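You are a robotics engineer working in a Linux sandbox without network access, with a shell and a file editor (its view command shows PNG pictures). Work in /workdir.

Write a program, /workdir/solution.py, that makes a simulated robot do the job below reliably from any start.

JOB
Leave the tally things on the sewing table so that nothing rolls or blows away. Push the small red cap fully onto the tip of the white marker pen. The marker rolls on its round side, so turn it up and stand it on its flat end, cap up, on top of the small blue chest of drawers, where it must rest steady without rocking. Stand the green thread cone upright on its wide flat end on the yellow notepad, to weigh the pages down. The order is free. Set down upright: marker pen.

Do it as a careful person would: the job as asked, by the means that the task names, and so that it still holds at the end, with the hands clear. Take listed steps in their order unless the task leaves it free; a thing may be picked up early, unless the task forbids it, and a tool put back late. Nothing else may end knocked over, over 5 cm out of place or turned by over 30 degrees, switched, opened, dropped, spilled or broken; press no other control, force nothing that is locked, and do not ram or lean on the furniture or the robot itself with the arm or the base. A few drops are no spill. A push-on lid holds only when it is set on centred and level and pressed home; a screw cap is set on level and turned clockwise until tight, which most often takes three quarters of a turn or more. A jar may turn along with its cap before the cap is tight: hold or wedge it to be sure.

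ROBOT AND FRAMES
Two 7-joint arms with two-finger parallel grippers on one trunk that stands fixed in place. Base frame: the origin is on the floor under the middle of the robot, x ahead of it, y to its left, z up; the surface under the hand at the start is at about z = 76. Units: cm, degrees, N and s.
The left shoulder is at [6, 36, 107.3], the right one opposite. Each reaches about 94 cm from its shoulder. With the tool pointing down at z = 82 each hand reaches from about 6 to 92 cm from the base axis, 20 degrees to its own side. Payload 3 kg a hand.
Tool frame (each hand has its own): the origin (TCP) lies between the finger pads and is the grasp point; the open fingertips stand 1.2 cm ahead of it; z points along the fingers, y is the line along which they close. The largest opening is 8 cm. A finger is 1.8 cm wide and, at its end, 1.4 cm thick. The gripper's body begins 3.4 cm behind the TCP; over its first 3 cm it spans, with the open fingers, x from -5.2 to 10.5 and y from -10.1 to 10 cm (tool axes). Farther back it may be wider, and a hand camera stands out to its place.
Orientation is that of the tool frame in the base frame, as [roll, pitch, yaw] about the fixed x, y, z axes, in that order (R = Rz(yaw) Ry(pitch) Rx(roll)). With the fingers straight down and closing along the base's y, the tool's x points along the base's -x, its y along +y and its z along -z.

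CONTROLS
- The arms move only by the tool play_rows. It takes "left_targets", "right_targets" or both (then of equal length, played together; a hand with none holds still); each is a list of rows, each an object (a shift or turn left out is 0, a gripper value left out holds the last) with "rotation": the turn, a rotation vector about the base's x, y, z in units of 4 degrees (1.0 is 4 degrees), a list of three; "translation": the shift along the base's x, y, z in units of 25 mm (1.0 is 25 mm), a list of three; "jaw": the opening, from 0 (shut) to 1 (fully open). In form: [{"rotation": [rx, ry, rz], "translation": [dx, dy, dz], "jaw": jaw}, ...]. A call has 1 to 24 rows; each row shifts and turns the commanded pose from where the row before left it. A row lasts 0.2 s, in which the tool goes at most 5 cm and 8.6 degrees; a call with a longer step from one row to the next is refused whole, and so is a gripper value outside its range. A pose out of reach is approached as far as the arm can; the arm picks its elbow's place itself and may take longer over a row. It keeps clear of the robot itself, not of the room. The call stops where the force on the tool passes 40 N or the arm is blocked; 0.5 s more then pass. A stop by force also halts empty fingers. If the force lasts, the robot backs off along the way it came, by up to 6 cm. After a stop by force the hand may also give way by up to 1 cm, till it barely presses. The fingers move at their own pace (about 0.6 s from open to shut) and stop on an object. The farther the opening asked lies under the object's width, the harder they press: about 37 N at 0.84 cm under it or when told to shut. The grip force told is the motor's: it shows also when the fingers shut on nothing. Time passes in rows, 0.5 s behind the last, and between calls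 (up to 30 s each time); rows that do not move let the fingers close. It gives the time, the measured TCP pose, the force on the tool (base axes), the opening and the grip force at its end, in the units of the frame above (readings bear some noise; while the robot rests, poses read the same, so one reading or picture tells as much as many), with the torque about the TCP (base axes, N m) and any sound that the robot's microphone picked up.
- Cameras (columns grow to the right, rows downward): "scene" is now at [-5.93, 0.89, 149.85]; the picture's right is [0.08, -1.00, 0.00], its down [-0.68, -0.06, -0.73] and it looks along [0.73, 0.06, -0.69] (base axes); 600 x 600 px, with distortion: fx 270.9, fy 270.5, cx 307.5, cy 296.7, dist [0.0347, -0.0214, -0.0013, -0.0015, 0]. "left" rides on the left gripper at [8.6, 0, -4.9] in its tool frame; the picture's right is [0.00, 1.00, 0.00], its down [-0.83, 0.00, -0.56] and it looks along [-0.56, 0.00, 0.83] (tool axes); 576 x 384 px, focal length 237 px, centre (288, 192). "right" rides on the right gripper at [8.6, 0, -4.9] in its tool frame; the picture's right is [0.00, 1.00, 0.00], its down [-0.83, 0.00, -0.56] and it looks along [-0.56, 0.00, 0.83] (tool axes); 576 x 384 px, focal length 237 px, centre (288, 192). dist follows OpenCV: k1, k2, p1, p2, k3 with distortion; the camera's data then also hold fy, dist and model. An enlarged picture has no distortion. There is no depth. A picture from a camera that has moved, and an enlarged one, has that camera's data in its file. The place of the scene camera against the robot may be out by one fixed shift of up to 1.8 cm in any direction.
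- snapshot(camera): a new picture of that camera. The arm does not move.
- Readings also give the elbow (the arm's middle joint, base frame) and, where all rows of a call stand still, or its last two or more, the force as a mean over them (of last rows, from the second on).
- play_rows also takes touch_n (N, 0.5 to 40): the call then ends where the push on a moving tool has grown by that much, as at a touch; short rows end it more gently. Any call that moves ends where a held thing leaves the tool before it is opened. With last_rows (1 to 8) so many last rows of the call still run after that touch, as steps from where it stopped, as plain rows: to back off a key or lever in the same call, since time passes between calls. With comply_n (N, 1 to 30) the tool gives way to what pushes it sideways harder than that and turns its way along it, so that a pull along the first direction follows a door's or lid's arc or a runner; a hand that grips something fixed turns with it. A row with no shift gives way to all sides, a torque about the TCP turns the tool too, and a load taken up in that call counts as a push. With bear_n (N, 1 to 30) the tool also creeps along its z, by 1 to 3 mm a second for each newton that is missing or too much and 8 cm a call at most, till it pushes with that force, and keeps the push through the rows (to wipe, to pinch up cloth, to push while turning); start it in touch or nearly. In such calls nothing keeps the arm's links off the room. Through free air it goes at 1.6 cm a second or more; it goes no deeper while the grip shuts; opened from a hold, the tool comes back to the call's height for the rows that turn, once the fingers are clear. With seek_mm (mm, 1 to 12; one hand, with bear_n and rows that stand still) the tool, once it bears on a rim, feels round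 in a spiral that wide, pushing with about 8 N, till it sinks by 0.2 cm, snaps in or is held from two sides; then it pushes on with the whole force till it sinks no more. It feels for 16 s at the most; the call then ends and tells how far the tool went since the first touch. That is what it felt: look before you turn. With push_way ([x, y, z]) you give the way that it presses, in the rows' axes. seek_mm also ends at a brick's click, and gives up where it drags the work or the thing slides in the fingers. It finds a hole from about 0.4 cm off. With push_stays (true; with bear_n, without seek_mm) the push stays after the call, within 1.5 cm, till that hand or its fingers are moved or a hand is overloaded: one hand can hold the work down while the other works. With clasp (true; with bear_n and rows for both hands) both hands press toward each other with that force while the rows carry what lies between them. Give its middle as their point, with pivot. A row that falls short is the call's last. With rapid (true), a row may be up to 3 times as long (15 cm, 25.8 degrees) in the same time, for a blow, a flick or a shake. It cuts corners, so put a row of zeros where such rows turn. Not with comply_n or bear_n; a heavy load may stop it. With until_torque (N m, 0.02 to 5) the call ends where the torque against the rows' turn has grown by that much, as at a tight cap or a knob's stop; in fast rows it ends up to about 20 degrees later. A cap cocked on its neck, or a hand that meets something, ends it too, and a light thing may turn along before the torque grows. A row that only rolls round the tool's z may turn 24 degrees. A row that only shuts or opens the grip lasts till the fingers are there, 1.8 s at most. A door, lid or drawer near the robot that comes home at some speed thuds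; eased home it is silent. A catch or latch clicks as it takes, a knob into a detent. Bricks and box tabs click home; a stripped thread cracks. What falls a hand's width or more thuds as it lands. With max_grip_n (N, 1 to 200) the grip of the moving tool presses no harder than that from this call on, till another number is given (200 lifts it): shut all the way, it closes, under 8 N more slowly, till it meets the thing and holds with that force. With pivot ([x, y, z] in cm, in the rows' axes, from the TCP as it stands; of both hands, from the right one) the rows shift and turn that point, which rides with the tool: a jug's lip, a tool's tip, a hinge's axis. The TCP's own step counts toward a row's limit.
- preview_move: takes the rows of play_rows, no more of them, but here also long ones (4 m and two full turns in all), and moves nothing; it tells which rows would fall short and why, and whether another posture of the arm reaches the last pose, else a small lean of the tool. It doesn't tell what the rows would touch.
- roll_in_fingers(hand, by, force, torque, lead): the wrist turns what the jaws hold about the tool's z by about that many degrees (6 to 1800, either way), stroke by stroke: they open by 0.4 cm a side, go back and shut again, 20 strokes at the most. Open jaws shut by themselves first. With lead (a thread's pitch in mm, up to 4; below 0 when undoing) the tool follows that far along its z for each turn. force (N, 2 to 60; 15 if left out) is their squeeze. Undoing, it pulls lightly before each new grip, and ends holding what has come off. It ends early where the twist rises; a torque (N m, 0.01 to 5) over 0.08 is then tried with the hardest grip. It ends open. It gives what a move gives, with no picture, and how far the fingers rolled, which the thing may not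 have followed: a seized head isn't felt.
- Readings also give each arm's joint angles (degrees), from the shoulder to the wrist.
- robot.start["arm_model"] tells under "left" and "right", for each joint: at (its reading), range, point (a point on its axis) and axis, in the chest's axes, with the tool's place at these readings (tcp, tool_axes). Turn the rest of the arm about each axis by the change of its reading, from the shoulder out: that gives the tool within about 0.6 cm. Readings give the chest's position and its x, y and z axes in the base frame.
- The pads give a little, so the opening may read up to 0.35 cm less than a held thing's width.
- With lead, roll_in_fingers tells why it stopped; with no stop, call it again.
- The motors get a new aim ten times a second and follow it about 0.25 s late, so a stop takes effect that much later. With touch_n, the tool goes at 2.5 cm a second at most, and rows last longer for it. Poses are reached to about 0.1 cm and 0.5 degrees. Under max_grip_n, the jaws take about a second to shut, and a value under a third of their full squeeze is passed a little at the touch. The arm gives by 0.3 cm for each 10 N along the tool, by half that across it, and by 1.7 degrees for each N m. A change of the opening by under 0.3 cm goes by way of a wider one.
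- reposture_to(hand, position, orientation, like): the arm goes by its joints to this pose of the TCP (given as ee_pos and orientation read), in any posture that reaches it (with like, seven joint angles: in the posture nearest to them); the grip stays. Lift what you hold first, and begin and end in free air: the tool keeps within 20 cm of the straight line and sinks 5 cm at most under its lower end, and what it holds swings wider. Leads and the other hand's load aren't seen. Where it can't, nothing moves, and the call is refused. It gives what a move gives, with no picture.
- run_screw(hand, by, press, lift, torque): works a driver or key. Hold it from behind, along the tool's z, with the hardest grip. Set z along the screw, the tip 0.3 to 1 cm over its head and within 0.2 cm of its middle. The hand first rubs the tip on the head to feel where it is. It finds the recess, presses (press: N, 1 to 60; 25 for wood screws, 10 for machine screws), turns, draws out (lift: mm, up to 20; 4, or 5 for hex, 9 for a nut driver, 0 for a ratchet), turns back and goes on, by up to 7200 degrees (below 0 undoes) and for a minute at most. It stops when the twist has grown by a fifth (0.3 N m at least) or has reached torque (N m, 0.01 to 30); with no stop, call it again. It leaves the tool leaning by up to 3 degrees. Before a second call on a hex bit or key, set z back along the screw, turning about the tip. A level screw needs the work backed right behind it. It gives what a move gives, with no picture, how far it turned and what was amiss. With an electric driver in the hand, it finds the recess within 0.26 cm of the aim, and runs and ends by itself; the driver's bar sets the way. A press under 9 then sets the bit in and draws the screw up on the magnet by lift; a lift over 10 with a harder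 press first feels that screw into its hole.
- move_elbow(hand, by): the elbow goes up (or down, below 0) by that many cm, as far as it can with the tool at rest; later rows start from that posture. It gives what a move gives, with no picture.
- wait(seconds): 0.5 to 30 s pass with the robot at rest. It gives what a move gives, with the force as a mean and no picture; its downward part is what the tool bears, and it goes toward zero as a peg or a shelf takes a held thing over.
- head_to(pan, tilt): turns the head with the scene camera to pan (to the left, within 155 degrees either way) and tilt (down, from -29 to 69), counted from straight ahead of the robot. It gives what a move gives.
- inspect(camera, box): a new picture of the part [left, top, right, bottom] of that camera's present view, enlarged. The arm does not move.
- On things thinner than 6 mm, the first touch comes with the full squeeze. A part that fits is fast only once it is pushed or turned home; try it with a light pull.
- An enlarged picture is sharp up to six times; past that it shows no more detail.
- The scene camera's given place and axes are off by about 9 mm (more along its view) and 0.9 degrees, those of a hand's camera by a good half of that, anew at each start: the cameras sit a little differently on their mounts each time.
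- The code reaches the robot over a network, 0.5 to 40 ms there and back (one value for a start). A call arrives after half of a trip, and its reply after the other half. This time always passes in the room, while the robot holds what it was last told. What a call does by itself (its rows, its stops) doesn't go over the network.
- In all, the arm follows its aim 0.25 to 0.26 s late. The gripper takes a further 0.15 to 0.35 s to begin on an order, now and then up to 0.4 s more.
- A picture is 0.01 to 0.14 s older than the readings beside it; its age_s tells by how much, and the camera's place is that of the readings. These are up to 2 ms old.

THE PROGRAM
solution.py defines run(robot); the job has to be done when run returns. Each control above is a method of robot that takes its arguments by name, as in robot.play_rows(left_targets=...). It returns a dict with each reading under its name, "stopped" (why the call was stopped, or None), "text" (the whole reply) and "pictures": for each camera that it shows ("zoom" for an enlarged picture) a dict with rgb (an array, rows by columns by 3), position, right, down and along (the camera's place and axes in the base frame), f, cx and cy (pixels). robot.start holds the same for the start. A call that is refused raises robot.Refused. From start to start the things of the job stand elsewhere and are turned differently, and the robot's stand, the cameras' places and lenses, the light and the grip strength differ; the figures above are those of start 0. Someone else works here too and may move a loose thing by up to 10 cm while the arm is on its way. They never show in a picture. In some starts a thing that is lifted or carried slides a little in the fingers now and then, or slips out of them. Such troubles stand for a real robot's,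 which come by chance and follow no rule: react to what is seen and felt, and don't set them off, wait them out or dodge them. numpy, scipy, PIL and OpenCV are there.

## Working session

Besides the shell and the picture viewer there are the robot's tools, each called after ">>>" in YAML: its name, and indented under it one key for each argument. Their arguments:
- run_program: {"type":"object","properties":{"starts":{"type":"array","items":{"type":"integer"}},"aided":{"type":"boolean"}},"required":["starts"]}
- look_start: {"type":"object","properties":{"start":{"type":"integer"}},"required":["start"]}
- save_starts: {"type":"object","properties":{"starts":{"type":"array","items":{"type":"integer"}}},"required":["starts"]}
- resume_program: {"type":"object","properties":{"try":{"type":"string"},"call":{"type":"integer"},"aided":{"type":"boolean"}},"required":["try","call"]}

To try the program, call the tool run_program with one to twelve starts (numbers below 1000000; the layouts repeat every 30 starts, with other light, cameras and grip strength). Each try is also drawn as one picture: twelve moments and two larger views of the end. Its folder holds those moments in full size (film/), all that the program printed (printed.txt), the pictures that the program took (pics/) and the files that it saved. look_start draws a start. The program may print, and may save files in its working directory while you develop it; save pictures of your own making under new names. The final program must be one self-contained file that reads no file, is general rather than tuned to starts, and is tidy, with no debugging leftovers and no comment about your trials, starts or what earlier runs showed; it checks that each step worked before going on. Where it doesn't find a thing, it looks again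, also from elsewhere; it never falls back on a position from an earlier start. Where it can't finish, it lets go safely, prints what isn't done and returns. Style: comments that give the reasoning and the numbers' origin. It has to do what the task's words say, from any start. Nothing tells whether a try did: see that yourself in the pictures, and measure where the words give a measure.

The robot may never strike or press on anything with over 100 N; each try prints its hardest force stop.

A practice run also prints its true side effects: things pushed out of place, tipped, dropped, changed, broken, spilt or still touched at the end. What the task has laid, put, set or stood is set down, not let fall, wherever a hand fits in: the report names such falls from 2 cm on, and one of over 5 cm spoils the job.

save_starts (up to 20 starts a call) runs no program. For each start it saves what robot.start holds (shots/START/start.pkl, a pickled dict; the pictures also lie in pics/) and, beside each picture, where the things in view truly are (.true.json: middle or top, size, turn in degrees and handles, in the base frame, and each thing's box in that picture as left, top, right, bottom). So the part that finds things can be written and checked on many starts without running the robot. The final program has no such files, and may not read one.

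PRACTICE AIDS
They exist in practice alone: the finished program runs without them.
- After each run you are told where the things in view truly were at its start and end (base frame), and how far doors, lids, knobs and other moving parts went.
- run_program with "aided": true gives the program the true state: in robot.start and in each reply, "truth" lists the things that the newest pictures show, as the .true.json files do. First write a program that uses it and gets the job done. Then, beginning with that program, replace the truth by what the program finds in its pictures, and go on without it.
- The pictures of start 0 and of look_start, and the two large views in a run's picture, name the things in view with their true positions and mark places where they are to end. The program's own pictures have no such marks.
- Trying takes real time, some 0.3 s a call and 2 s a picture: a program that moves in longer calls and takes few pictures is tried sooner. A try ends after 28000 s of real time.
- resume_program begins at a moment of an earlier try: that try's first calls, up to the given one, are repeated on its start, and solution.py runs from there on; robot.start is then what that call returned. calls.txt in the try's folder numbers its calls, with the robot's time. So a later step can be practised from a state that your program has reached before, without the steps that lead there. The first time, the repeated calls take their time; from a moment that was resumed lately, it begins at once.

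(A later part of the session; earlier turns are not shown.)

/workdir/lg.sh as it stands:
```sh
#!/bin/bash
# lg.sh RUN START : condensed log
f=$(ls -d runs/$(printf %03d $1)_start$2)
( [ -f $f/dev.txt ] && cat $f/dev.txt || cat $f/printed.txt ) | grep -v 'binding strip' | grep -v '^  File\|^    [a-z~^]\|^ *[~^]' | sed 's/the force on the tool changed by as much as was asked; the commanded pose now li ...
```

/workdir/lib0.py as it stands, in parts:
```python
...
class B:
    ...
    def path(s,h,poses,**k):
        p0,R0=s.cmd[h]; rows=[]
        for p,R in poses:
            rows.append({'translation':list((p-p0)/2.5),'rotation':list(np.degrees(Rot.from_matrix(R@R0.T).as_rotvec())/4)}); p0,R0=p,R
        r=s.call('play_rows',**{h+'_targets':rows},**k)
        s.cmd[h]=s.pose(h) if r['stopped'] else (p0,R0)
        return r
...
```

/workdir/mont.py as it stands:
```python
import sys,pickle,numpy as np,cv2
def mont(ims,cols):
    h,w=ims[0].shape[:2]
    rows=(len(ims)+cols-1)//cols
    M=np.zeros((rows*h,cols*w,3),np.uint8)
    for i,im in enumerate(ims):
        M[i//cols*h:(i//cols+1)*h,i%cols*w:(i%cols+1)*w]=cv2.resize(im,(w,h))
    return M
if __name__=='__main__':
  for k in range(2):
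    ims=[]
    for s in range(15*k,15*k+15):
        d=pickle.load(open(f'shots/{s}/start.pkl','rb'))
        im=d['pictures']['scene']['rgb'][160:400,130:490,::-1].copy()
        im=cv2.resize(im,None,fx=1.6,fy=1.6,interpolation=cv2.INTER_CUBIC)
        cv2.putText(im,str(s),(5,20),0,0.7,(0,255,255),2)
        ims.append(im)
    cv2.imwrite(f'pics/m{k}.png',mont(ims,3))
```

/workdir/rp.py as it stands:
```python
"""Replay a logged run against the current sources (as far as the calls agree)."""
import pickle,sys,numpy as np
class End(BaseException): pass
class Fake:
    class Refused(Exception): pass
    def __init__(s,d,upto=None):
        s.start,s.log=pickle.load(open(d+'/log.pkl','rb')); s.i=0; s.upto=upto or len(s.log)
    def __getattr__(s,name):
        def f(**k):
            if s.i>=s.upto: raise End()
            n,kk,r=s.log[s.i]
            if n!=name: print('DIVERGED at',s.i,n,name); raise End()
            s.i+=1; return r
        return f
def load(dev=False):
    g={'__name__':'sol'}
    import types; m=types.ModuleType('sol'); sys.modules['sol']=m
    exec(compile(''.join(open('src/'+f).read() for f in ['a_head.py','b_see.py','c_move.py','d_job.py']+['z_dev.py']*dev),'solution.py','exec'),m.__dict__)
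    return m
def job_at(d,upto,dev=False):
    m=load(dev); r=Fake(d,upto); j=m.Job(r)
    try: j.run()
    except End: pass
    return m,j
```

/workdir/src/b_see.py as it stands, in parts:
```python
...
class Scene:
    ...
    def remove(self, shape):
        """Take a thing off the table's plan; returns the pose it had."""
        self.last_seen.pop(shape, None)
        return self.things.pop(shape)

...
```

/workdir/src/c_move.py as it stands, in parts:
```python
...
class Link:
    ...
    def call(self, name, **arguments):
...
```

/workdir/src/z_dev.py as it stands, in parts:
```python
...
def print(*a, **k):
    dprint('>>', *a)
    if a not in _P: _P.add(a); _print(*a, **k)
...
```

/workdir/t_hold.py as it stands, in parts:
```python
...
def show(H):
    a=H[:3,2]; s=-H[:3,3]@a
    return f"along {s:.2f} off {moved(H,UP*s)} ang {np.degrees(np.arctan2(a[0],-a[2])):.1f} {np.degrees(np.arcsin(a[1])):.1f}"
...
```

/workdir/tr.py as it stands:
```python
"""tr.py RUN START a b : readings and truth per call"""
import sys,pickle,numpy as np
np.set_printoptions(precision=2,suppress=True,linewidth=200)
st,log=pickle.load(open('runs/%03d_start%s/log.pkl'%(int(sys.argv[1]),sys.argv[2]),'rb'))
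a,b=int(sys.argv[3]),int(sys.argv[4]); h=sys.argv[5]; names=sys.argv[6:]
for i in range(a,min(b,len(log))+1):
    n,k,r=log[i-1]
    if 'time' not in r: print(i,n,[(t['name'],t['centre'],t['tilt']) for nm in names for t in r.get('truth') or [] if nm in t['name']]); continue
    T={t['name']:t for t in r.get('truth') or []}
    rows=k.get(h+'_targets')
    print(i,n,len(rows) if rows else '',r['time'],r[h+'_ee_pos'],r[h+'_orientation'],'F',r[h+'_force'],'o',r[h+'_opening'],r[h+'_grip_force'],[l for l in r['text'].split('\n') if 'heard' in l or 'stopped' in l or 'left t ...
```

>>> run_program:
  starts: [0,1,2,3,4,5]
  aided: true

```text
start 0: the program ran to its end; ended at 337 s after 274 calls; force stops 0; side effects: none; picture: runs/026_start0/film.png
truly, at the start (base frame, cm): marker pen middle [61.9, 25.9, 76.9], turned 124.0 degrees; small parts chest middle [79.3, 28.1, 82.1], turned -99.0 degrees; green thread cone middle [54.9, -26.2, 82.0], turned -90.0 degrees; tally pad middle [77.0, -28.2, 76.4], turned 179.0 degrees; red thread cone middle [73.5, -9.0, 89.0], turned 180.0 degrees; marker cap middle [58.0, 14.8, 78.3], turned 180.0 degrees; upper parts drawer middle [79.2, 27.3, 83.7], slid to 0.0 (shut 0.0, open 11.0); lower parts drawer middle [79.2, 27.3, 77.9], slid to 0.0 (shut 0.0, open 11.0); handwheel middle [88.3, 14.5, 96.2], turned to 0.0 degrees (shut 0.0, open 360.0); stitch length dial middle [96.5, 20.6, 92.8], turned to -15.0 degrees (shut -105.0, open 105.0)
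truly, at the end (base frame, cm): marker pen middle [79.4, 28.1, 94.3], turned -125.0 degrees; small parts chest middle [79.3, 28.1, 82.1], turned -99.0 degrees; green thread cone middle [77.3, -27.5, 82.8], turned -143.0 degrees; tally pad middle [77.0, -28.2, 76.4], turned 179.0 degrees; red thread cone middle [73.5, -9.0, 89.0], turned 180.0 degrees; marker cap middle [79.6, 28.0, 99.3], turned -123.0 degrees; upper parts drawer middle [79.2, 27.3, 83.7], slid to -0.0 (shut 0.0, open 11.0); spare presser foot middle [75.8, 26.6, 78.1], turned -99.0 degrees; lower parts drawer middle [79.2, 27.3, 77.9], slid to -0.0 (shut 0.0, open 11.0); handwheel middle [88.3, 14.5, 96.2], turned to 0.0 degrees (shut 0.0, open 360.0)
truly, parts that move: upper parts drawer slides from 0 (shut) to 110 (open) mm: 0 at the start, 0 to 0 on the way, -0 at the end; lower parts drawer slides from 0 (shut) to 110 (open) mm: 0 at the start, 0 to 0 on the way, -0 at the end; handwheel turns from 0 (shut) to 360 (open) degrees: 0 at the start, 0 to 0 on the way, 0 at the end; stitch length dial turns from -105 (shut) to 105 (open) degrees: -15 at the start, -15 to -15 on the way, -15 at the end; reverse lever turns from 0 (shut) to 25 (open) degrees: -0 at the start, -0 to -0 on the way, -0 at the end; power switch turns from -40 (shut) to 40 (open) degrees: 40 at the start, 40 to 40 on the way, 40 at the end; bobbin winder latch turns from -35 (shut) to 10 (open) degrees: -35 at the start, -35 to -35 on the way, -35 at the end; speed dial turns from -90 (shut) to 90 (open) degrees: 0 at the start, 0 to 0 on the way, 0 at the end
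INJECT green cone [ 57.6  -39.3   84.5  163.14   0.   -25.  ]
Setback: injected.
INJECT cap [ 64.95  11.91  80.5  -27.85   0.   -40.2 ]
Done.
#4 MOVED green thread cone [54.9, -26.2, 82.0] -90.0 -> [56.6, -32.7, 82.0] -93.0 tilt 0 t=10.2
#6 MOVED green thread cone [56.7, -32.9, 82.0] -93.0 -> [57.5, -35.9, 82.0] -95.0 tilt 0 t=None
#59 SLIP green cone by [2.61 0.39 4.26] z [55.0, -38.9, 78.6] tilt 95 open 0.01 F 28.6 t=59.2
#211 SLIP cap by [ 4.01 -4.2   1.91] z [61.5, 9.0, 76.8] tilt 90 open 0.0 F 25.3 t=237.9

start 1: the program ran to its end; ended at 304 s after 243 calls; force stops 0; side effects: none; picture: runs/026_start1/film.png
truly, at the start (base frame, cm): marker pen middle [61.9, 30.9, 76.9], turned 124.0 degrees; small parts chest middle [78.5, 12.6, 82.1], turned 126.0 degrees; green thread cone middle [55.0, -27.3, 82.0], turned -87.0 degrees; tally pad middle [81.7, -22.1, 76.4], turned -177.0 degrees; marker cap middle [58.0, 19.8, 78.3], turned 180.0 degrees; handwheel middle [88.3, 19.5, 96.2], turned to 0.0 degrees (shut 0.0, open 360.0); upper parts drawer middle [78.1, 13.2, 83.7], slid to 0.0 (shut 0.0, open 11.0); red thread cone middle [73.5, -4.0, 89.0], turned 180.0 degrees; lower parts drawer middle [78.1, 13.2, 77.9], slid to 0.0 (shut 0.0, open 11.0); bobbin winder latch middle [93.3, 16.9, 102.0], turned to -35.0 degrees (shut -35.0, open 10.0); stitch length dial middle [96.5, 25.6, 92.8], turned to -15.0 degrees (shut -105.0, open 105.0); reverse lever middle [96.3, 26.0, 86.8], turned to -0.0 degrees (shut 0.0, open 25.0)
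truly, at the end (base frame, cm): marker pen middle [78.9, 12.8, 94.3], turned -78.0 degrees; small parts chest middle [78.5, 12.6, 82.1], turned 126.0 degrees; green thread cone middle [81.9, -20.8, 82.8], turned -142.0 degrees; tally pad middle [81.7, -22.1, 76.4], turned -177.0 degrees; marker cap middle [79.0, 12.8, 99.3], turned -84.0 degrees; handwheel middle [88.3, 19.5, 96.2], turned to 0.0 degrees (shut 0.0, open 360.0); upper parts drawer middle [78.1, 13.2, 83.7], slid to 0.0 (shut 0.0, open 11.0); bobbin winder latch middle [93.3, 16.9, 102.0], turned to -35.0 degrees (shut -35.0, open 10.0); red thread cone middle [73.5, -4.0, 89.0], turned 180.0 degrees; lower parts drawer middle [78.1, 13.2, 77.9], slid to 0.0 (shut 0.0, open 11.0); stitch length dial middle [96.5, 25.6, 92.8], turned to -15.0 degrees (shut -105.0, open 105.0); bobbin winder spindle middle [96.5, 17.4, 101.4], turned to 0.0 degrees (shut 0.0, open 360.0); reverse lever middle [96.3, 26.0, 86.8], turned to -0.0 degrees (shut 0.0, open 25.0)
truly, parts that move: handwheel turns from 0 (shut) to 360 (open) degrees: 0 at the start, 0 to 0 on the way, 0 at the end; upper parts drawer slides from 0 (shut) to 110 (open) mm: 0 at the start, 0 to 0 on the way, 0 at the end; lower parts drawer slides from 0 (shut) to 110 (open) mm: 0 at the start, 0 to 0 on the way, 0 at the end; bobbin winder latch turns from -35 (shut) to 10 (open) degrees: -35 at the start, -35 to -35 on the way, -35 at the end; stitch length dial turns from -105 (shut) to 105 (open) degrees: -15 at the start, -15 to -15 on the way, -15 at the end; reverse lever turns from 0 (shut) to 25 (open) degrees: -0 at the start, -0 to -0 on the way, -0 at the end; bobbin winder spindle turns from 0 (shut) to 360 (open) degrees: 0 at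 the start, 0 to 0 on the way, 0 at the end; needle lamp switch turns from -40 (shut) to 40 (open) degrees: -40 at the start, -40 to -40 on the way, -40 at the end
INJECT green cone [ 63.6  -30.7   84.5   49.73   0.   -25.  ]
Setback: injected.
INJECT cap [ 55.38  24.27  80.5  133.15   0.    54.9 ]
Done.
#40 SLIP green cone by [3.73 0.92 3.41] z [63.6, -29.3, 78.6] tilt 95 open 0.02 F 16.8 t=45.9
#181 SLIP cap by [-1.38 -1.09  4.06] z [58.0, 23.2, 76.8] tilt 90 open 0.0 F 16.5 t=203.4

start 2: the program ran to its end; ended at 339 s after 227 calls; force stops 0; side effects: cone green tipped; cone green on the floor; cone green was dropped, not set down; picture: runs/026_start2/film.png
truly, at the start (base frame, cm): marker pen middle [66.9, 25.9, 76.9], turned 124.0 degrees; small parts chest middle [83.1, 5.2, 82.1], turned -179.0 degrees; green thread cone middle [62.7, -40.8, 82.0], turned -163.0 degrees; tally pad middle [94.3, -33.2, 76.4], turned -175.0 degrees; marker cap middle [63.0, 14.8, 78.3], turned 180.0 degrees; red thread cone middle [78.5, -9.0, 89.0], turned 180.0 degrees; upper parts drawer middle [82.4, 5.2, 83.7], slid to 0.0 (shut 0.0, open 11.0)
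truly, at the end (base frame, cm): marker pen middle [82.6, 5.2, 94.3], turned -81.0 degrees; small parts chest middle [83.1, 5.2, 82.1], turned -179.0 degrees; green thread cone middle [69.9, -73.3, 2.6], turned -22.0 degrees; tally pad middle [94.3, -33.2, 76.4], turned -175.0 degrees; marker cap middle [82.4, 5.2, 99.3], turned 68.0 degrees; red thread cone middle [78.5, -9.0, 89.0], turned 180.0 degrees
truly, parts that move: upper parts drawer slides from 0 (shut) to 110 (open) mm: 0 at the start, 0 to 0 on the way, 0 at the end; handwheel turns from 0 (shut) to 360 (open) degrees: 0 at the start, 0 to 0 on the way, 0 at the end; bobbin winder latch turns from -35 (shut) to 10 (open) degrees: -35 at the start, -35 to -35 on the way, -35 at the end; lower parts drawer slides from 0 (shut) to 110 (open) mm: 0 at the start, 0 to 0 on the way, 0 at the end; stitch length dial turns from -105 (shut) to 105 (open) degrees: -15 at the start, -15 to -15 on the way, -15 at the end; reverse lever turns from 0 (shut) to 25 (open) degrees: -0 at the start, -0 to -0 on the way, -0 at the end; needle lamp switch turns from -40 (shut) to 40 (open) degrees: -40 at the start, -40 to -40 on the way, -40 at the end; bobbin winder spindle turns from 0 (shut) to 360 (open) degrees: 0 at the start, 0 to 0 on the way, 0 at the end
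INJECT green cone [  63.51  -42.25   84.5  -101.97    0.    -10.  ]
Setback: injected.
While looking for the green cone: the right hand fell short by 2.1 cm.
Setback: the green cone is nowhere to be seen on the table.
INJECT cap [ 63.02  15.04  85.   -75.     0.   -12.  ]
While looking for the green cone: there is no free way for the right hand.
Not done: the cone does not stand on the notepad.
#30 SLIP green cone by [-11.55  12.57  84.02] z [69.9, -73.3, 2.6] tilt 95 open 0.0 F 28.2 t=38.9
#116 SLIP cap by [3.31 0.7  4.96] z [63.1, 17.0, 79.2] tilt 50 open 0.0 F 0.0 t=162.8
#118 SLIP cap by [1.11 0.48 2.05] z [63.4, 17.8, 77.0] tilt 90 open 0.0 F 26.9 t=166.5

start 3: the program ran to its end; ended at 277 s after 212 calls; force stops 0; side effects: none; picture: runs/026_start3/film.png
truly, at the start (base frame, cm): marker pen middle [61.9, 35.9, 76.9], turned 124.0 degrees; small parts chest middle [79.4, 24.6, 82.1], turned 80.0 degrees; green thread cone middle [59.2, -25.9, 82.0], turned 170.0 degrees; tally pad middle [78.5, -18.4, 76.4], turned 13.0 degrees; marker cap middle [58.0, 24.8, 78.3], turned 180.0 degrees; red thread cone middle [73.5, 1.0, 89.0], turned 180.0 degrees; upper parts drawer middle [79.5, 25.3, 83.7], slid to 0.0 (shut 0.0, open 11.0); handwheel middle [88.3, 24.5, 96.2], turned to 0.0 degrees (shut 0.0, open 360.0)
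truly, at the end (base frame, cm): marker pen middle [79.6, 24.4, 94.3], turned -63.0 degrees; small parts chest middle [79.4, 24.6, 82.1], turned 80.0 degrees; green thread cone middle [78.9, -19.7, 82.8], turned 83.0 degrees; tally pad middle [78.5, -18.4, 76.4], turned 13.0 degrees; marker cap middle [79.6, 24.3, 99.3], turned 178.0 degrees; red thread cone middle [73.5, 1.0, 89.0], turned 180.0 degrees; upper parts drawer middle [79.5, 25.3, 83.7], slid to 0.0 (shut 0.0, open 11.0); handwheel middle [88.3, 24.5, 96.2], turned to 0.0 degrees (shut 0.0, open 360.0)
truly, parts that move: upper parts drawer slides from 0 (shut) to 110 (open) mm: 0 at the start, 0 to 0 on the way, 0 at the end; handwheel turns from 0 (shut) to 360 (open) degrees: 0 at the start, 0 to 0 on the way, 0 at the end; reverse lever turns from 0 (shut) to 25 (open) degrees: -0 at the start, -0 to -0 on the way, -0 at the end; speed dial turns from -90 (shut) to 90 (open) degrees: 0 at the start, 0 to 0 on the way, 0 at the end; stitch length dial turns from -105 (shut) to 105 (open) degrees: -15 at the start, -15 to -15 on the way, -15 at the end; bobbin winder latch turns from -35 (shut) to 10 (open) degrees: -35 at the start, -35 to -35 on the way, -35 at the end; bobbin winder spindle turns from 0 (shut) to 360 (open) degrees: 0 at the start, 0 to 0 on the way, 0 at the end; lower parts drawer slides from 0 (shut) to 110 (open) mm: 0 at the start, 0 to 0 on the way, 0 at the end
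INJECT green cone [ 59.92 -23.24  84.5   23.14   0.   -25.  ]
Setback: injected.
INJECT cap [ 61.58  26.68  80.5  -45.64   0.   -10.  ]
Done.
#34 SLIP green cone by [ 3.77 -0.49  3.72] z [61.3, -23.3, 78.6] tilt 95 open 0.01 F 21.0 t=39.5
#150 SLIP cap by [-0.23  2.62  3.9 ] z [64.3, 27.7, 76.8] tilt 90 open 0.02 F 21.4 t=178.9
#190 SLIP cap by [0.58 0.08 0.02] z [59.4, 38.0, 87.1] tilt 1 open 1.67 F 26.9 t=246.9

start 4: the program ran to its end; ended at 354 s after 261 calls; force stops 0; side effects: none; picture: runs/026_start4/film.png
truly, at the start (base frame, cm): marker pen middle [61.8, 30.9, 76.9], turned 124.0 degrees; small parts chest middle [81.9, 20.8, 82.1], turned -95.0 degrees; green thread cone middle [56.0, -16.7, 82.0], turned 17.0 degrees; tally pad middle [75.3, -28.9, 76.4], turned 5.0 degrees; marker cap middle [58.0, 19.8, 78.3], turned -180.0 degrees; red thread cone middle [73.5, -4.0, 89.0], turned -180.0 degrees; handwheel middle [88.3, 19.5, 96.2], turned to 0.0 degrees (shut 0.0, open 360.0); upper parts drawer middle [81.8, 20.1, 83.7], slid to 0.0 (shut 0.0, open 11.0); lower parts drawer middle [81.8, 20.1, 77.9], slid to 0.0 (shut 0.0, open 11.0); bobbin winder latch middle [93.3, 16.9, 102.0], turned to -35.0 degrees (shut -35.0, open 10.0); stitch length dial middle [96.5, 25.7, 92.8], turned to -15.0 degrees (shut -105.0, open 105.0); reverse lever middle [96.2, 26.1, 86.8], turned to -0.0 degrees (shut 0.0, open 25.0)
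truly, at the end (base frame, cm): marker pen middle [79.0, 21.4, 94.3], turned -82.0 degrees; small parts chest middle [81.9, 20.8, 82.1], turned -95.0 degrees; green thread cone middle [75.2, -29.9, 82.8], turned -37.0 degrees; tally pad middle [75.3, -28.9, 76.4], turned 5.0 degrees; marker cap middle [79.1, 21.2, 99.3], turned -161.0 degrees; red thread cone middle [73.5, -4.0, 89.0], turned -180.0 degrees; handwheel middle [88.3, 19.5, 96.2], turned to 0.0 degrees (shut 0.0, open 360.0); upper parts drawer middle [81.8, 20.1, 83.7], slid to 0.0 (shut 0.0, open 11.0); lower parts drawer middle [81.8, 20.1, 77.9], slid to 0.0 (shut 0.0, open 11.0); stitch length dial middle [96.5, 25.7, 92.8], turned to -15.0 degrees (shut -105.0, open 105.0)
truly, parts that move: handwheel turns from 0 (shut) to 360 (open) degrees: 0 at the start, 0 to 0 on the way, 0 at the end; upper parts drawer slides from 0 (shut) to 110 (open) mm: 0 at the start, 0 to 0 on the way, 0 at the end; lower parts drawer slides from 0 (shut) to 110 (open) mm: 0 at the start, 0 to 0 on the way, 0 at the end; bobbin winder latch turns from -35 (shut) to 10 (open) degrees: -35 at the start, -35 to -35 on the way, -35 at the end; stitch length dial turns from -105 (shut) to 105 (open) degrees: -15 at the start, -15 to -15 on the way, -15 at the end; reverse lever turns from 0 (shut) to 25 (open) degrees: -0 at the start, -0 to -0 on the way, -0 at the end; power switch turns from -40 (shut) to 40 (open) degrees: 40 at the start, 40 to 40 on the way, 40 at the end; speed dial turns from -90 (shut) to 90 (open) degrees: 0 at the start, 0 to 0 on the way, 0 at the end
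INJECT green cone [ 76.93 -19.88  85.3   32.7    0.   -25.  ]
Setback: injected.
INJECT cap [ 63.48  20.52  80.5   13.48   0.   -25.  ]
Setback: the cap has been moved.
Done.
#6 MOVED green thread cone [56.0, -16.7, 82.0] 17.0 -> [58.5, -21.4, 82.0] 14.0 tilt 0 t=13.5
#46 SLIP green cone by [ 3.84 -1.07  3.78] z [78.6, -20.1, 79.4] tilt 95 open 0.0 F 34.0 t=50.9
#172 SLIP cap by [1.7  2.32 3.52] z [63.0, 22.9, 76.8] tilt 90 open 0.0 F 34.4 t=202.4

start 5: the program ran to its end; ended at 247 s after 178 calls; force stops 0; side effects: none; picture: runs/026_start5/film.png
truly, at the start (base frame, cm): marker pen middle [61.8, 25.9, 76.9], turned 124.0 degrees; small parts chest middle [70.5, 8.1, 82.1], turned -1.0 degrees; green thread cone middle [60.0, -22.6, 82.0], turned -90.0 degrees; tally pad middle [85.7, -32.7, 76.4], turned 71.0 degrees; marker cap middle [58.0, 14.8, 78.3], turned -180.0 degrees; red thread cone middle [73.5, -9.0, 89.0], turned -180.0 degrees; handwheel middle [88.3, 14.5, 96.2], turned to 0.0 degrees (shut 0.0, open 360.0); bobbin winder latch middle [93.3, 11.9, 102.0], turned to -35.0 degrees (shut -35.0, open 10.0); stitch length dial middle [96.5, 20.7, 92.8], turned to -15.0 degrees (shut -105.0, open 105.0); reverse lever middle [96.2, 21.1, 86.8], turned to -0.0 degrees (shut 0.0, open 25.0)
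truly, at the end (base frame, cm): marker pen middle [70.5, 8.1, 94.3], turned -155.0 degrees; small parts chest middle [70.5, 8.1, 82.1], turned -1.0 degrees; green thread cone middle [86.6, -33.1, 82.8], turned -102.0 degrees; tally pad middle [85.7, -32.7, 76.4], turned 71.0 degrees; marker cap middle [70.4, 7.9, 99.3], turned 155.0 degrees; red thread cone middle [73.5, -9.0, 89.0], turned -180.0 degrees; handwheel middle [88.3, 14.5, 96.2], turned to 0.0 degrees (shut 0.0, open 360.0); bobbin winder latch middle [93.3, 11.9, 102.0], turned to -35.0 degrees (shut -35.0, open 10.0); stitch length dial middle [96.5, 20.7, 92.8], turned to -15.0 degrees (shut -105.0, open 105.0)
truly, parts that move: handwheel turns from 0 (shut) to 360 (open) degrees: 0 at the start, 0 to 0 on the way, 0 at the end; bobbin winder latch turns from -35 (shut) to 10 (open) degrees: -35 at the start, -35 to -35 on the way, -35 at the end; stitch length dial turns from -105 (shut) to 105 (open) degrees: -15 at the start, -15 to -15 on the way, -15 at the end; reverse lever turns from 0 (shut) to 25 (open) degrees: -0 at the start, -0 to -0 on the way, -0 at the end; lower parts drawer slides from 0 (shut) to 110 (open) mm: 0 at the start, 0 to 0 on the way, 0 at the end; upper parts drawer slides from 0 (shut) to 110 (open) mm: 0 at the start, 0 to 0 on the way, 0 at the end
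INJECT green cone [ 64.12 -32.26  89.02 -21.22   0.16  36.  ]
Setback: injected.
no injection
Setback: none.
Done.
#5 MOVED green thread cone [60.0, -22.6, 82.0] -90.0 -> [57.9, -31.1, 82.0] -90.0 tilt 0 t=12.8
#30 SLIP green cone by [-3.02  0.71  2.87] z [66.4, -32.3, 82.0] tilt 0 open 0.0 F 16.1 t=37.9
```

```bash
cd /workdir; for s in 0 1 3 4; do echo == $s; ./lg.sh 26 $s 170 | grep 'plan\|lay_anew\|make_way\|Setback\|slip_on\|INJECT' | cut -c1-120; done; ./lg.sh 26 4 170 | tail -14
```

```text
== 0
 #3 plan 1.2s right green cone [(-45, 45), (-60, 45), (-30, 45), (-60, 60), (-45, 60), (-75, 60)]
 #6 plan 1.3s right green cone [(-60, 45), (-75, 60), (-45, 45), (-75, 45), (-60, 60), (-90, 60)]
 #9 plan 1.3s right green cone [(-60, 45), (-75, 60), (-45, 45), (-75, 45), (-60, 60), (-90, 60)]
INJECT green cone [ 57.6 -39.3 84.5 163.14 0. -25. ]
>> Setback: injected.
 #62 plan 2.2s right green cone [(175, -18), (175, -25), (175, -18), (175, -12), (175, -25), (163, -25)]
 #65 plan 2.3s right green cone [(175, -18), (175, -18), (175, -25), (175, -12), (175, -25), (163, -25)]
 #148 plan 1.7s left marker pen [(35, -18), (35, -12), (35, -18), (35, -12), (35, -12), (23, -18)]
 #151 plan 2.0s left marker pen [(34, -18), (34, -12), (34, -18), (34, -12), (22, -18), (34, -12)]
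 #178 plan 1.9s left cap [(-30, 0), (-15, 15), (-180, 30), (-210, 0), (-30, 0), (-45, 0)]
 #182 plan 1.7s left cap [(45, 0), (-120, 15), (-135, 15), (-135, 30), (60, 15), (30, 0)]
 #185 plan 1.6s left cap [(-75, 15), (-60, 30), (-60, 15), (-45, 0), (-75, 15), (-90, 15)]
 #188 plan 1.3s left cap [(-75, 15), (-90, 15), (-75, 15), (-60, 30), (-60, 15), (-90, 15)]
INJECT cap [ 64.95 11.91 80.5 -27.85 0. -40.2 ]
>> Setback: injected.
 #218 plan 3.0s left cap [(-35, -5), (-35, -5), (-35, -12), (-47, -5), (-35, -12), (-23, -5)]
 #221 plan 3.3s left cap [(-35, -5), (-35, -5), (-35, -12), (-47, -5), (-35, -12), (-23, -5)]
#249 slip_on 0.0s True pen [58.9, 27.9, 82.1] 1 cap [59.1, 27.9, 88.6]
== 1
 #3 plan 1.4s right green cone [(-45, 45), (-30, 45), (-60, 60), (-45, 60), (-15, 45), (-60, 45)]
 #6 plan 1.3s right green cone [(-45, 45), (-60, 60), (-30, 45), (-60, 45), (-45, 60), (-75, 60)]
INJECT green cone [ 63.6 -30.7 84.5 49.73 0. -25. ]
>> Setback: injected.
 #43 plan 1.9s right green cone [(51, -12), (51, -18), (51, -18), (63, -25), (51, -25), (63, -18)]
 #46 plan 1.9s right green cone [(51, -12), (51, -18), (51, -18), (63, -25), (63, -18), (63, -18)]
 #103 plan 2.8s left marker pen [(35, -18), (35, -12), (35, -12), (35, -12), (35, -18), (35, -5)]
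 #106 plan 3.7s left marker pen [(35, -18), (35, -12), (35, -12), (35, -18), (35, -12), (35, -5)]
 #130 plan 1.2s left cap [(-60, 0), (-75, -12), (-60, 0), (-75, 0), (-60, 15), (-45, 0)]
 #134 plan 1.4s left cap [(-60, 0), (-75, -12), (-60, 0), (-75, 0), (-60, 15), (-45, 0)]
INJECT cap [ 55.38 24.27 80.5 133.15 0. 54.9 ]
>> Setback: injected.
 #185 plan 2.4s left cap [(-12, -5), (-12, -5), (-24, -5), (-12, -12), (-24, -12), (-24, -5)]
 #188 plan 2.5s left cap [(-13, -5), (-13, -5), (-25, -5), (-13, -12), (-25, -5), (-25, -12)]
#218 slip_on 0.0s True pen [65.9, 31.1, 82.1] 2 cap [66.2, 31.1, 88.7]
== 3
 #2 plan 1.6s right green cone [(-45, 45), (-60, 45), (-30, 45), (-60, 60), (-75, 45), (-75, 60)]
 #5 plan 1.3s right green cone [(-45, 45), (-60, 45), (-60, 60), (-30, 45), (-75, 45), (-75, 60)]
INJECT green cone [ 59.92 -23.24 84.5 23.14 0. -25. ]
>> Setback: injected.
 #37 plan 1.8s right green cone [(22, -5), (22, -12), (22, -25), (34, -12), (22, -12), (22, -25)]
 #40 plan 2.0s right green cone [(22, -5), (22, -12), (22, -25), (34, -12), (22, -12), (34, -5)]
 #95 plan 2.2s left marker pen [(34, -18), (34, -12), (34, -18), (34, -12), (34, -12), (34, -5)]
 #98 plan 2.2s left marker pen [(34, -18), (34, -12), (34, -18), (34, -12), (34, -12), (34, -5)]
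 #122 plan 1.3s left cap [(-105, 45), (-60, 0), (-60, -12), (105, 15), (-75, 0), (90, 15)]
 #126 plan 1.7s left cap [(-105, 45), (-120, 30), (-75, 0), (-105, 30), (-105, 45), (-60, -12)]
INJECT cap [ 61.58 26.68 80.5 -45.64 0. -10. ]
>> Setback: injected.
 #155 plan 3.0s left cap [(-30, -12), (-30, -5), (-30, -5), (-30, -12), (-18, -5), (-18, -5)]
 #158 plan 2.9s left cap [(-29, -12), (-29, -5), (-29, -5), (-29, -12), (-17, -5), (-17, -5)]
#189 slip_on 0.0s True pen [59.4, 38.1, 82.1] 2 cap [59.3, 38.2, 88.7]
== 4
 #5 plan 1.5s right green cone [(-75, 45), (-75, 60), (-60, 45), (-60, 60), (45, 0), (60, 0)]
 #8 plan 1.4s right green cone [(-75, 45), (-60, 45), (-90, 45), (-75, 60), (-90, 60), (-45, 45)]
 #11 plan 1.3s right green cone [(-75, 45), (-60, 45), (-75, 60), (-45, 45), (-90, 45), (-60, 60)]
INJECT green cone [ 76.93 -19.88 85.3 32.7 0. -25. ]
>> Setback: injected.
 #49 plan 2.0s right green cone [(32, -18), (32, -18), (32, -12), (32, -25), (44, -25), (44, -18)]
 #52 plan 2.1s right green cone [(32, -18), (32, -18), (32, -12), (32, -25), (44, -18), (44, -25)]
 #110 plan 2.2s left marker pen [(35, -18), (35, -12), (35, -12), (35, -18), (35, -12), (35, -5)]
 #113 plan 2.7s left marker pen [(35, -18), (35, -12), (35, -12), (35, -18), (35, -12), (35, -5)]
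 #137 plan 1.3s left cap [(-105, 30), (-90, 30), (75, 15), (-105, 15), (-75, 15), (-90, 15)]
 #141 plan 1.7s left cap [(-105, 30), (-90, 30), (-105, 15), (-75, 15), (-90, 15), (-105, 30)]
INJECT cap [ 63.48 20.52 80.5 13.48 0. -25. ]
>> Setback: injected.
 #177 plan 2.6s left cap [(-21, -5), (39, -12), (39, -18), (39, -12), (39, -18), (-21, -5)]
 #180 plan 2.5s left cap [(-20, -5), (40, -12), (40, -18), (-20, -5), (40, -12), (40, -18)]
>> Setback: the cap has been moved.
 #186 plan 1.0s left cap [(-140, 5), (-128, 5), (-140, 5), (-140, 15), (-140, 15), (-128, 15)]
 #189 plan 3.3s left cap [(-21, -5), (39, -18), (39, -18), (-21, -5), (39, -12), (-9, 5)]
 #192 plan 2.5s left cap [(-20, -5), (40, -12), (-20, -5), (40, -18), (40, -12), (40, -18)]
>> Setback: the cap has been moved.
 #198 plan 0.9s left cap [(-140, 5), (-128, 5), (-140, 5), (-140, 15), (-140, 15), (-128, 15)]
 #201 plan 2.6s left cap [(-21, -5), (39, -18), (39, -18), (-21, -5), (39, -12), (-9, 5)]
 #204 plan 2.6s left cap [(-20, -5), (40, -12), (-20, -5), (40, -18), (40, -18), (40, -12)]
#235 slip_on 0.0s True pen [58.2, 33.5, 82.1] 2 cap [58.2, 33.1, 88.7]
 #236 STOP None ['heard: snap']
#236 press_home 0.0s 
#238 check_hold 0.8s capped marker along 11.42 off [ 0.02 -0.04 0.26] ang 84.9 -0.2 clipy 0.60 open 1.62 [ 0.05 -0.1 0.11] tilt 0.5/0 at [58.1, 33.3, 83.7]
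#240 check_hold 0.7s capped marker along 11.44 off [ 0.02 -0.04 0.27] ang 85.0 -0.3 clipy 0.44 open 1.62 [0.05 0. 0.13] tilt 0.6/0 at [58.1, 33.2, 84.5]
 #250 travel 0.2s left #0 [ 78.69 21.35 102.14 135. -0.33 85.05] q [-32 35 43 104 116 38 27] t=336.5
 #251 check_hold 0.6s capped marker along 11.46 off [ 0.02 -0.03 0.28] ang 85.1 -0.5 clipy 0.44 open 1.61 [-0.03 -0.06 0.11] tilt 0.3/0 at [79.1, 21.3, 96.8]
 #252 look 0.6s left chest [-0. 0.16] | notep [ 0.08 -0.98] | green [0.13 0.28]
 #254 STOP stopped in row 16 (left hand): TOUCH []
 #258 look 0.5s left chest [-0. 0.16] | notep [ 0.06 -2.18] | green [0.13 0.28] | cappe [-0.1 -0.21]
 #259 focus 0.8s capped marker True [ 0.15 -0.12] tilt 0.0/0 at [79.0, 21.4, 94.3]
#259 set_down 2.9s 
#260 travel 0.1s left #0 [ 56.27 28.17 108.17 0. 0.] q [-25 -9 33 125 6 62 4] t=353.9
#261 look 0.2s left chest [-0. 0.16] | notep [ 0.06 -2.18] | green [0.13 0.28] | cappe [ 0.15 -0.12]
>> Done.
```

```bash
cd /workdir; ./lg.sh 26 4 150 | sed -n '/INJECT cap/,/#210/p' | grep -v plan | grep 'focus\|travel\|Setback\|check_hold' | head -24; cat pv.py; python3 tr.py 26 4 180 183 left 'marker cap' | cut -c1-200
```

```text
>> Setback: injected.
 #178 travel 0.0s left #0 [ 62.18 22.83 91. -20.66 0. -5. ] q [-26 20 39 125 -20 36 6] t=214.8
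 #180 focus 0.7s cap True [-0.25 -0.05 0.02] tilt 90.0/90 at [63.0, 22.9, 76.8]
 #181 travel 0.0s left #0 [ 62.07 22.87 84.45 -20.44 0. -5. ] q [-20 28 32 124 -28 29 12] t=219.8
 #182 focus 0.7s cap True [-0.17 -0.03 0.03] tilt 90.0/90 at [63.0, 22.9, 76.8]
 #184 focus 1.0s cap True [-0.14 0.04 -0.06] tilt 90.0/90 at [63.0, 22.9, 76.8]
>> Setback: the cap has been moved.
 #187 travel 0.2s left #0 [ 62.55 22.54 91. -140.41 0. 5. ] q [-40 30 56 120 -41 46 -99] t=233.5
 #189 focus 0.8s cap True [-0.02 0.14 0.02] tilt 90.0/90 at [63.0, 22.9, 76.8]
 #190 travel 0.2s left #0 [ 62.3 23.07 91. -20.61 0. -5. ] q [-25 21 38 124 -21 36 6] t=242.2
 #192 focus 0.6s cap True [-0.17 -0.02 0.02] tilt 90.0/90 at [63.0, 22.9, 76.8]
 #193 travel 0.0s left #0 [ 62.16 22.91 84.45 -20.37 0. -5. ] q [-20 28 31 124 -28 30 12] t=247.1
 #194 focus 0.8s cap True [-0.15 -0.07 0.03] tilt 90.0/90 at [63.0, 22.9, 76.8]
 #196 focus 1.0s cap True [-0.13 0.02 -0.06] tilt 90.0/90 at [63.0, 22.9, 76.8]
>> Setback: the cap has been moved.
 #199 travel 0.1s left #0 [ 62.57 22.5 91. -139.85 0. 5. ] q [-40 30 56 120 -41 47 -98] t=260.8
 #201 focus 0.8s cap True [0.03 0.14 0.02] tilt 90.0/90 at [63.0, 22.9, 76.8]
 #202 travel 0.1s left #0 [ 62.35 23.07 91. -20.54 0. -5. ] q [-26 20 39 124 -21 36 7] t=268.7
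 #204 focus 0.7s cap True [-0.15 0.04 0.02] tilt 90.0/90 at [63.0, 22.9, 76.8]
 #205 travel 0.0s left #0 [ 62.17 22.96 84.45 -20.25 0. -5. ] q [-20 28 32 124 -29 30 12] t=273.9
 #206 focus 0.8s cap True [-0.18 -0.02 0.03] tilt 90.0/90 at [63.0, 22.9, 76.8]
 #208 focus 0.7s cap True [-0.15 0.02 0.03] tilt 90.0/90 at [63.0, 22.9, 76.8]
 #212 check_hold 0.5s cap along 2.48 off [ 0.02 -0.03 0.28] ang 85.5 0.1 clipy 0.73 open 1.64 [-0.31 0.14] tilt 90.1/89 at [63.4, 22.6, 79.6]
#223 travel 0.1s left #0 [58.21 33.45 92.73 90. 0.1 85.48] q [-50 36 32 118 58 83 36] t=296.2
"""pv.py run:start:call:name ... : pictures with the true outline of a thing"""
from t_hold import *
from mont import mont
ims=[]
for a in sys.argv[1:]:
    r,s,c,nm=a.split(':'); R=Run('runs/%03d_start%s'%(int(r),s)).to(int(c)); arm=R.arm(); v=arm.view_of(R.pic())
    n=[k for k in N if nm in k][0]; sh=N[n]; M=true_pose(R.T[n],sh)
    im=R.pic()['rgb'][...,::-1].copy()
    cs,_=cv2.findContours(v.paint([moved(M,p) for p in sh.coloured]).astype(np.uint8),cv2.RETR_LIST,cv2.CHAIN_APPROX_NONE)
    cv2.drawContours(im,cs,-1,(0,255,255),1)
    im=cv2.resize(im,(480,320),interpolation=cv2.INTER_AREA); cv2.putText(im,a,(5,20),0,.6,(0,255,255),2); ims.append(im)
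cv2.imwrite('pics/show.png',mont(ims,3 if len(ims)>4 else 2))
180 inspect [('marker cap', [63.0, 22.9, 76.8], 90)]
181 play_rows 5 219.8 [62.11, 22.75, 84.29] [-180.0, 4.9, 159.1] F [0.5, -1.0, 0.1] o 4.44 0.1 [] [('marker cap', [63.0, 22.9, 76.8], 90)]
182 inspect [('marker cap', [63.0, 22.9, 76.8], 90)]
183 play_rows 13 223.6 [62.68, 22.72, 78.11] [-180.0, 5.0, 159.1] F [-0.5, -0.3, -0.4] o 4.44 0.0 [] [('marker cap', [63.0, 22.9, 76.8], 90)]
```

```bash
cd /workdir; python3 - <<'E'
import pickle,cv2,numpy as np
from mont import mont
st,log=pickle.load(open('runs/026_start4/log.pkl','rb'))
ims=[]
for c in (180,182,184,186,189,208):
    r=log[c-1][2]; p=list(r['pictures'].values())[-1] if 'zoom' not in r['pictures'] else r['pictures']['zoom']
    im=cv2.resize(p['rgb'][...,::-1].copy(),(480,320),interpolation=cv2.INTER_AREA); cv2.putText(im,str(c),(5,20),0,.6,(0,255,255),2); ims.append(im)
    print(c,log[c-1][0],[(t['centre'],t.get('yaw'),t['tilt']) for t in r['truth'] if t['name']=='marker cap'])
cv2.imwrite('pics/show.png',mont(ims,3))
E
```

```text
180 inspect [([63.0, 22.9, 76.8], 104.0, 90)]
182 inspect [([63.0, 22.9, 76.8], 104.0, 90)]
184 inspect [([63.0, 22.9, 76.8], 104.0, 90)]Traceback (most recent call last):
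  File "<stdin>", line 6, in <module>
IndexError: list index out of range
```

View /workdir/pics/show.png

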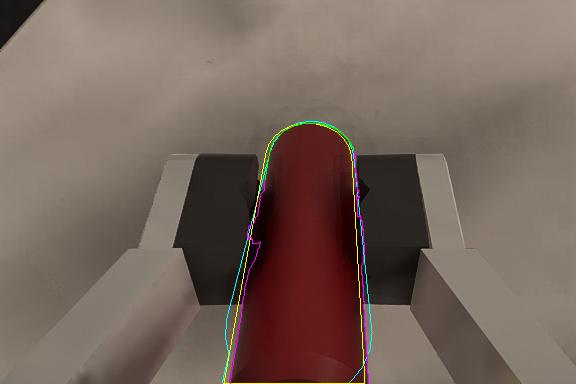

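```bash
cd /workdir; cat > pc.py <<'E'
"""pc.py RUN START call... : the pictures of these calls"""
import pickle,cv2,sys,os
from mont import mont
os.path.exists('pics/show.png') and os.remove('pics/show.png')
st,log=pickle.load(open('runs/%03d_start%s/log.pkl'%(int(sys.argv[1]),sys.argv[2]),'rb'))
ims=[]
for c in map(int,sys.argv[3:]):
    while not log[c-1][2].get('pictures'): c+=1
    P=log[c-1][2]['pictures']; p=P.get('zoom') or list(P.values())[-1]
    im=cv2.resize(p['rgb'][...,::-1].copy(),(480,320),interpolation=cv2.INTER_AREA); cv2.putText(im,str(c),(5,20),0,.6,(0,255,255),2); ims.append(im)
cv2.imwrite('pics/show.png',mont(ims,3 if len(ims)>4 else 2))
E
python3 pc.py 26 4 180 182 184 189 208 212
```

```text
(no output)
```

View /workdir/pics/show.png

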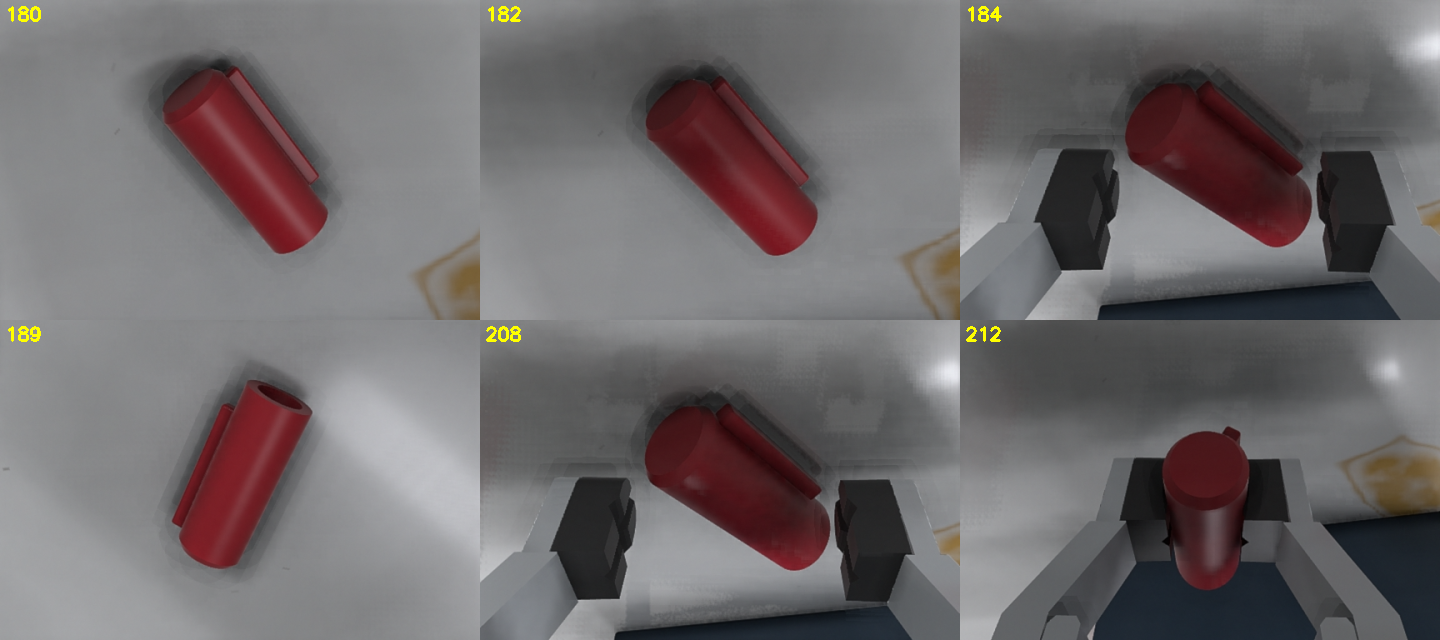

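```bash
cd /workdir; sed -n 1,45p t_hold.py; grep -l "cap .*tilt 90" runs/*/dev.txt | head -20
```

```text
"""in-hand fits on logged pictures"""
from rp import *
import glob
np.set_printoptions(precision=2,suppress=True,linewidth=200)
m=load(); globals().update({k:v for k,v in m.__dict__.items() if not k.startswith('__')})
N={'marker pen':PEN,'marker cap':CAP,'small parts chest':CHEST,'green thread cone':CONE,'tally pad':PAD}
def true_pose(t,sh):
    M=(pose(t['centre'],'ZY',t['yaw']+90,90) if sh is PEN and t['tilt']>45 else pose(t['centre'],'Z',t['yaw']+90*(sh is CAP)))@pose(-UP*sh.height/2)
    return M@pose((-.2,0,0)) if sh is CAP else M
class Run:
    def __init__(s,d):
        s.r=Fake(d); s.j=Job(s.r); st=s.r.start; P=st['pictures']
        T=find_table([a.view_of(P[a.name]) for a in s.j.arms]+[s.j.scene_view(P['scene'])])
        s.j.scene=Scene(T); s.i=0; s.T={t['name']:t for t in st['truth']}
        for a,o in zip(s.j.arms,s.j.arms[::-1]): a.scene,a.other=s.j.scene,o
    def to(s,i):
        while s.i<i:
            s.n,s.k,s.rep=s.r.log[s.i]; s.j.link.readings.update(s.rep); s.i+=1
            s.T.update({t['name']:t for t in s.rep.get('truth') or []})
        return s
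    def pic(s): return s.rep['pictures'].get('zoom') or s.rep['pictures'][s.k['camera']]
    def arm(s): return s.j.arms[s.k['camera']=='right']
def show(H):
    a=H[:3,2]; s=-H[:3,3]@a
    return f"along {s:.2f} off {moved(H,UP*s)} ang {np.degrees(np.arctan2(a[0],-a[2])):.1f} {np.degrees(np.arcsin(a[1])):.1f}"
if __name__=='__main__':
  for d,name,g,calls in [('016_start3','marker pen',37,(40,42,44)),('016_start5','green thread cone',11,(14,)),('016_start5','green thread cone',27,(30,32)),
     ('016_start4','marker pen',44,(47,49)),('015_start0','marker cap',54,(57,60,68,70)),('016_start4','marker cap',73,(76,79,87,89))]:
    R=Run('runs/'+d).to(g); arm=R.arm(); sh=N[name]
    H=m.settled(np.linalg.inv(arm.pose)@true_pose(R.T[name],sh)); print(d,name,show(H))
    for c in calls:
        R.to(c); e,H=R.j.scene.match_held(arm.view_of(R.pic()),sh,arm.pose,H); M=arm.pose@H; t=R.T[name]
        print('  ',c,'%.3f'%e,show(H),moved(M,UP*sh.height/2)-t['centre'],'tilt %.1f'%np.degrees(np.arccos(M[2,2])),t['tilt'])
runs/017_start5/dev.txt
runs/019_start20/dev.txt
runs/022_start1/dev.txt
runs/025_start32/dev.txt
runs/026_start0/dev.txt
runs/026_start1/dev.txt
runs/026_start2/dev.txt
runs/026_start3/dev.txt
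runs/026_start4/dev.txt
```

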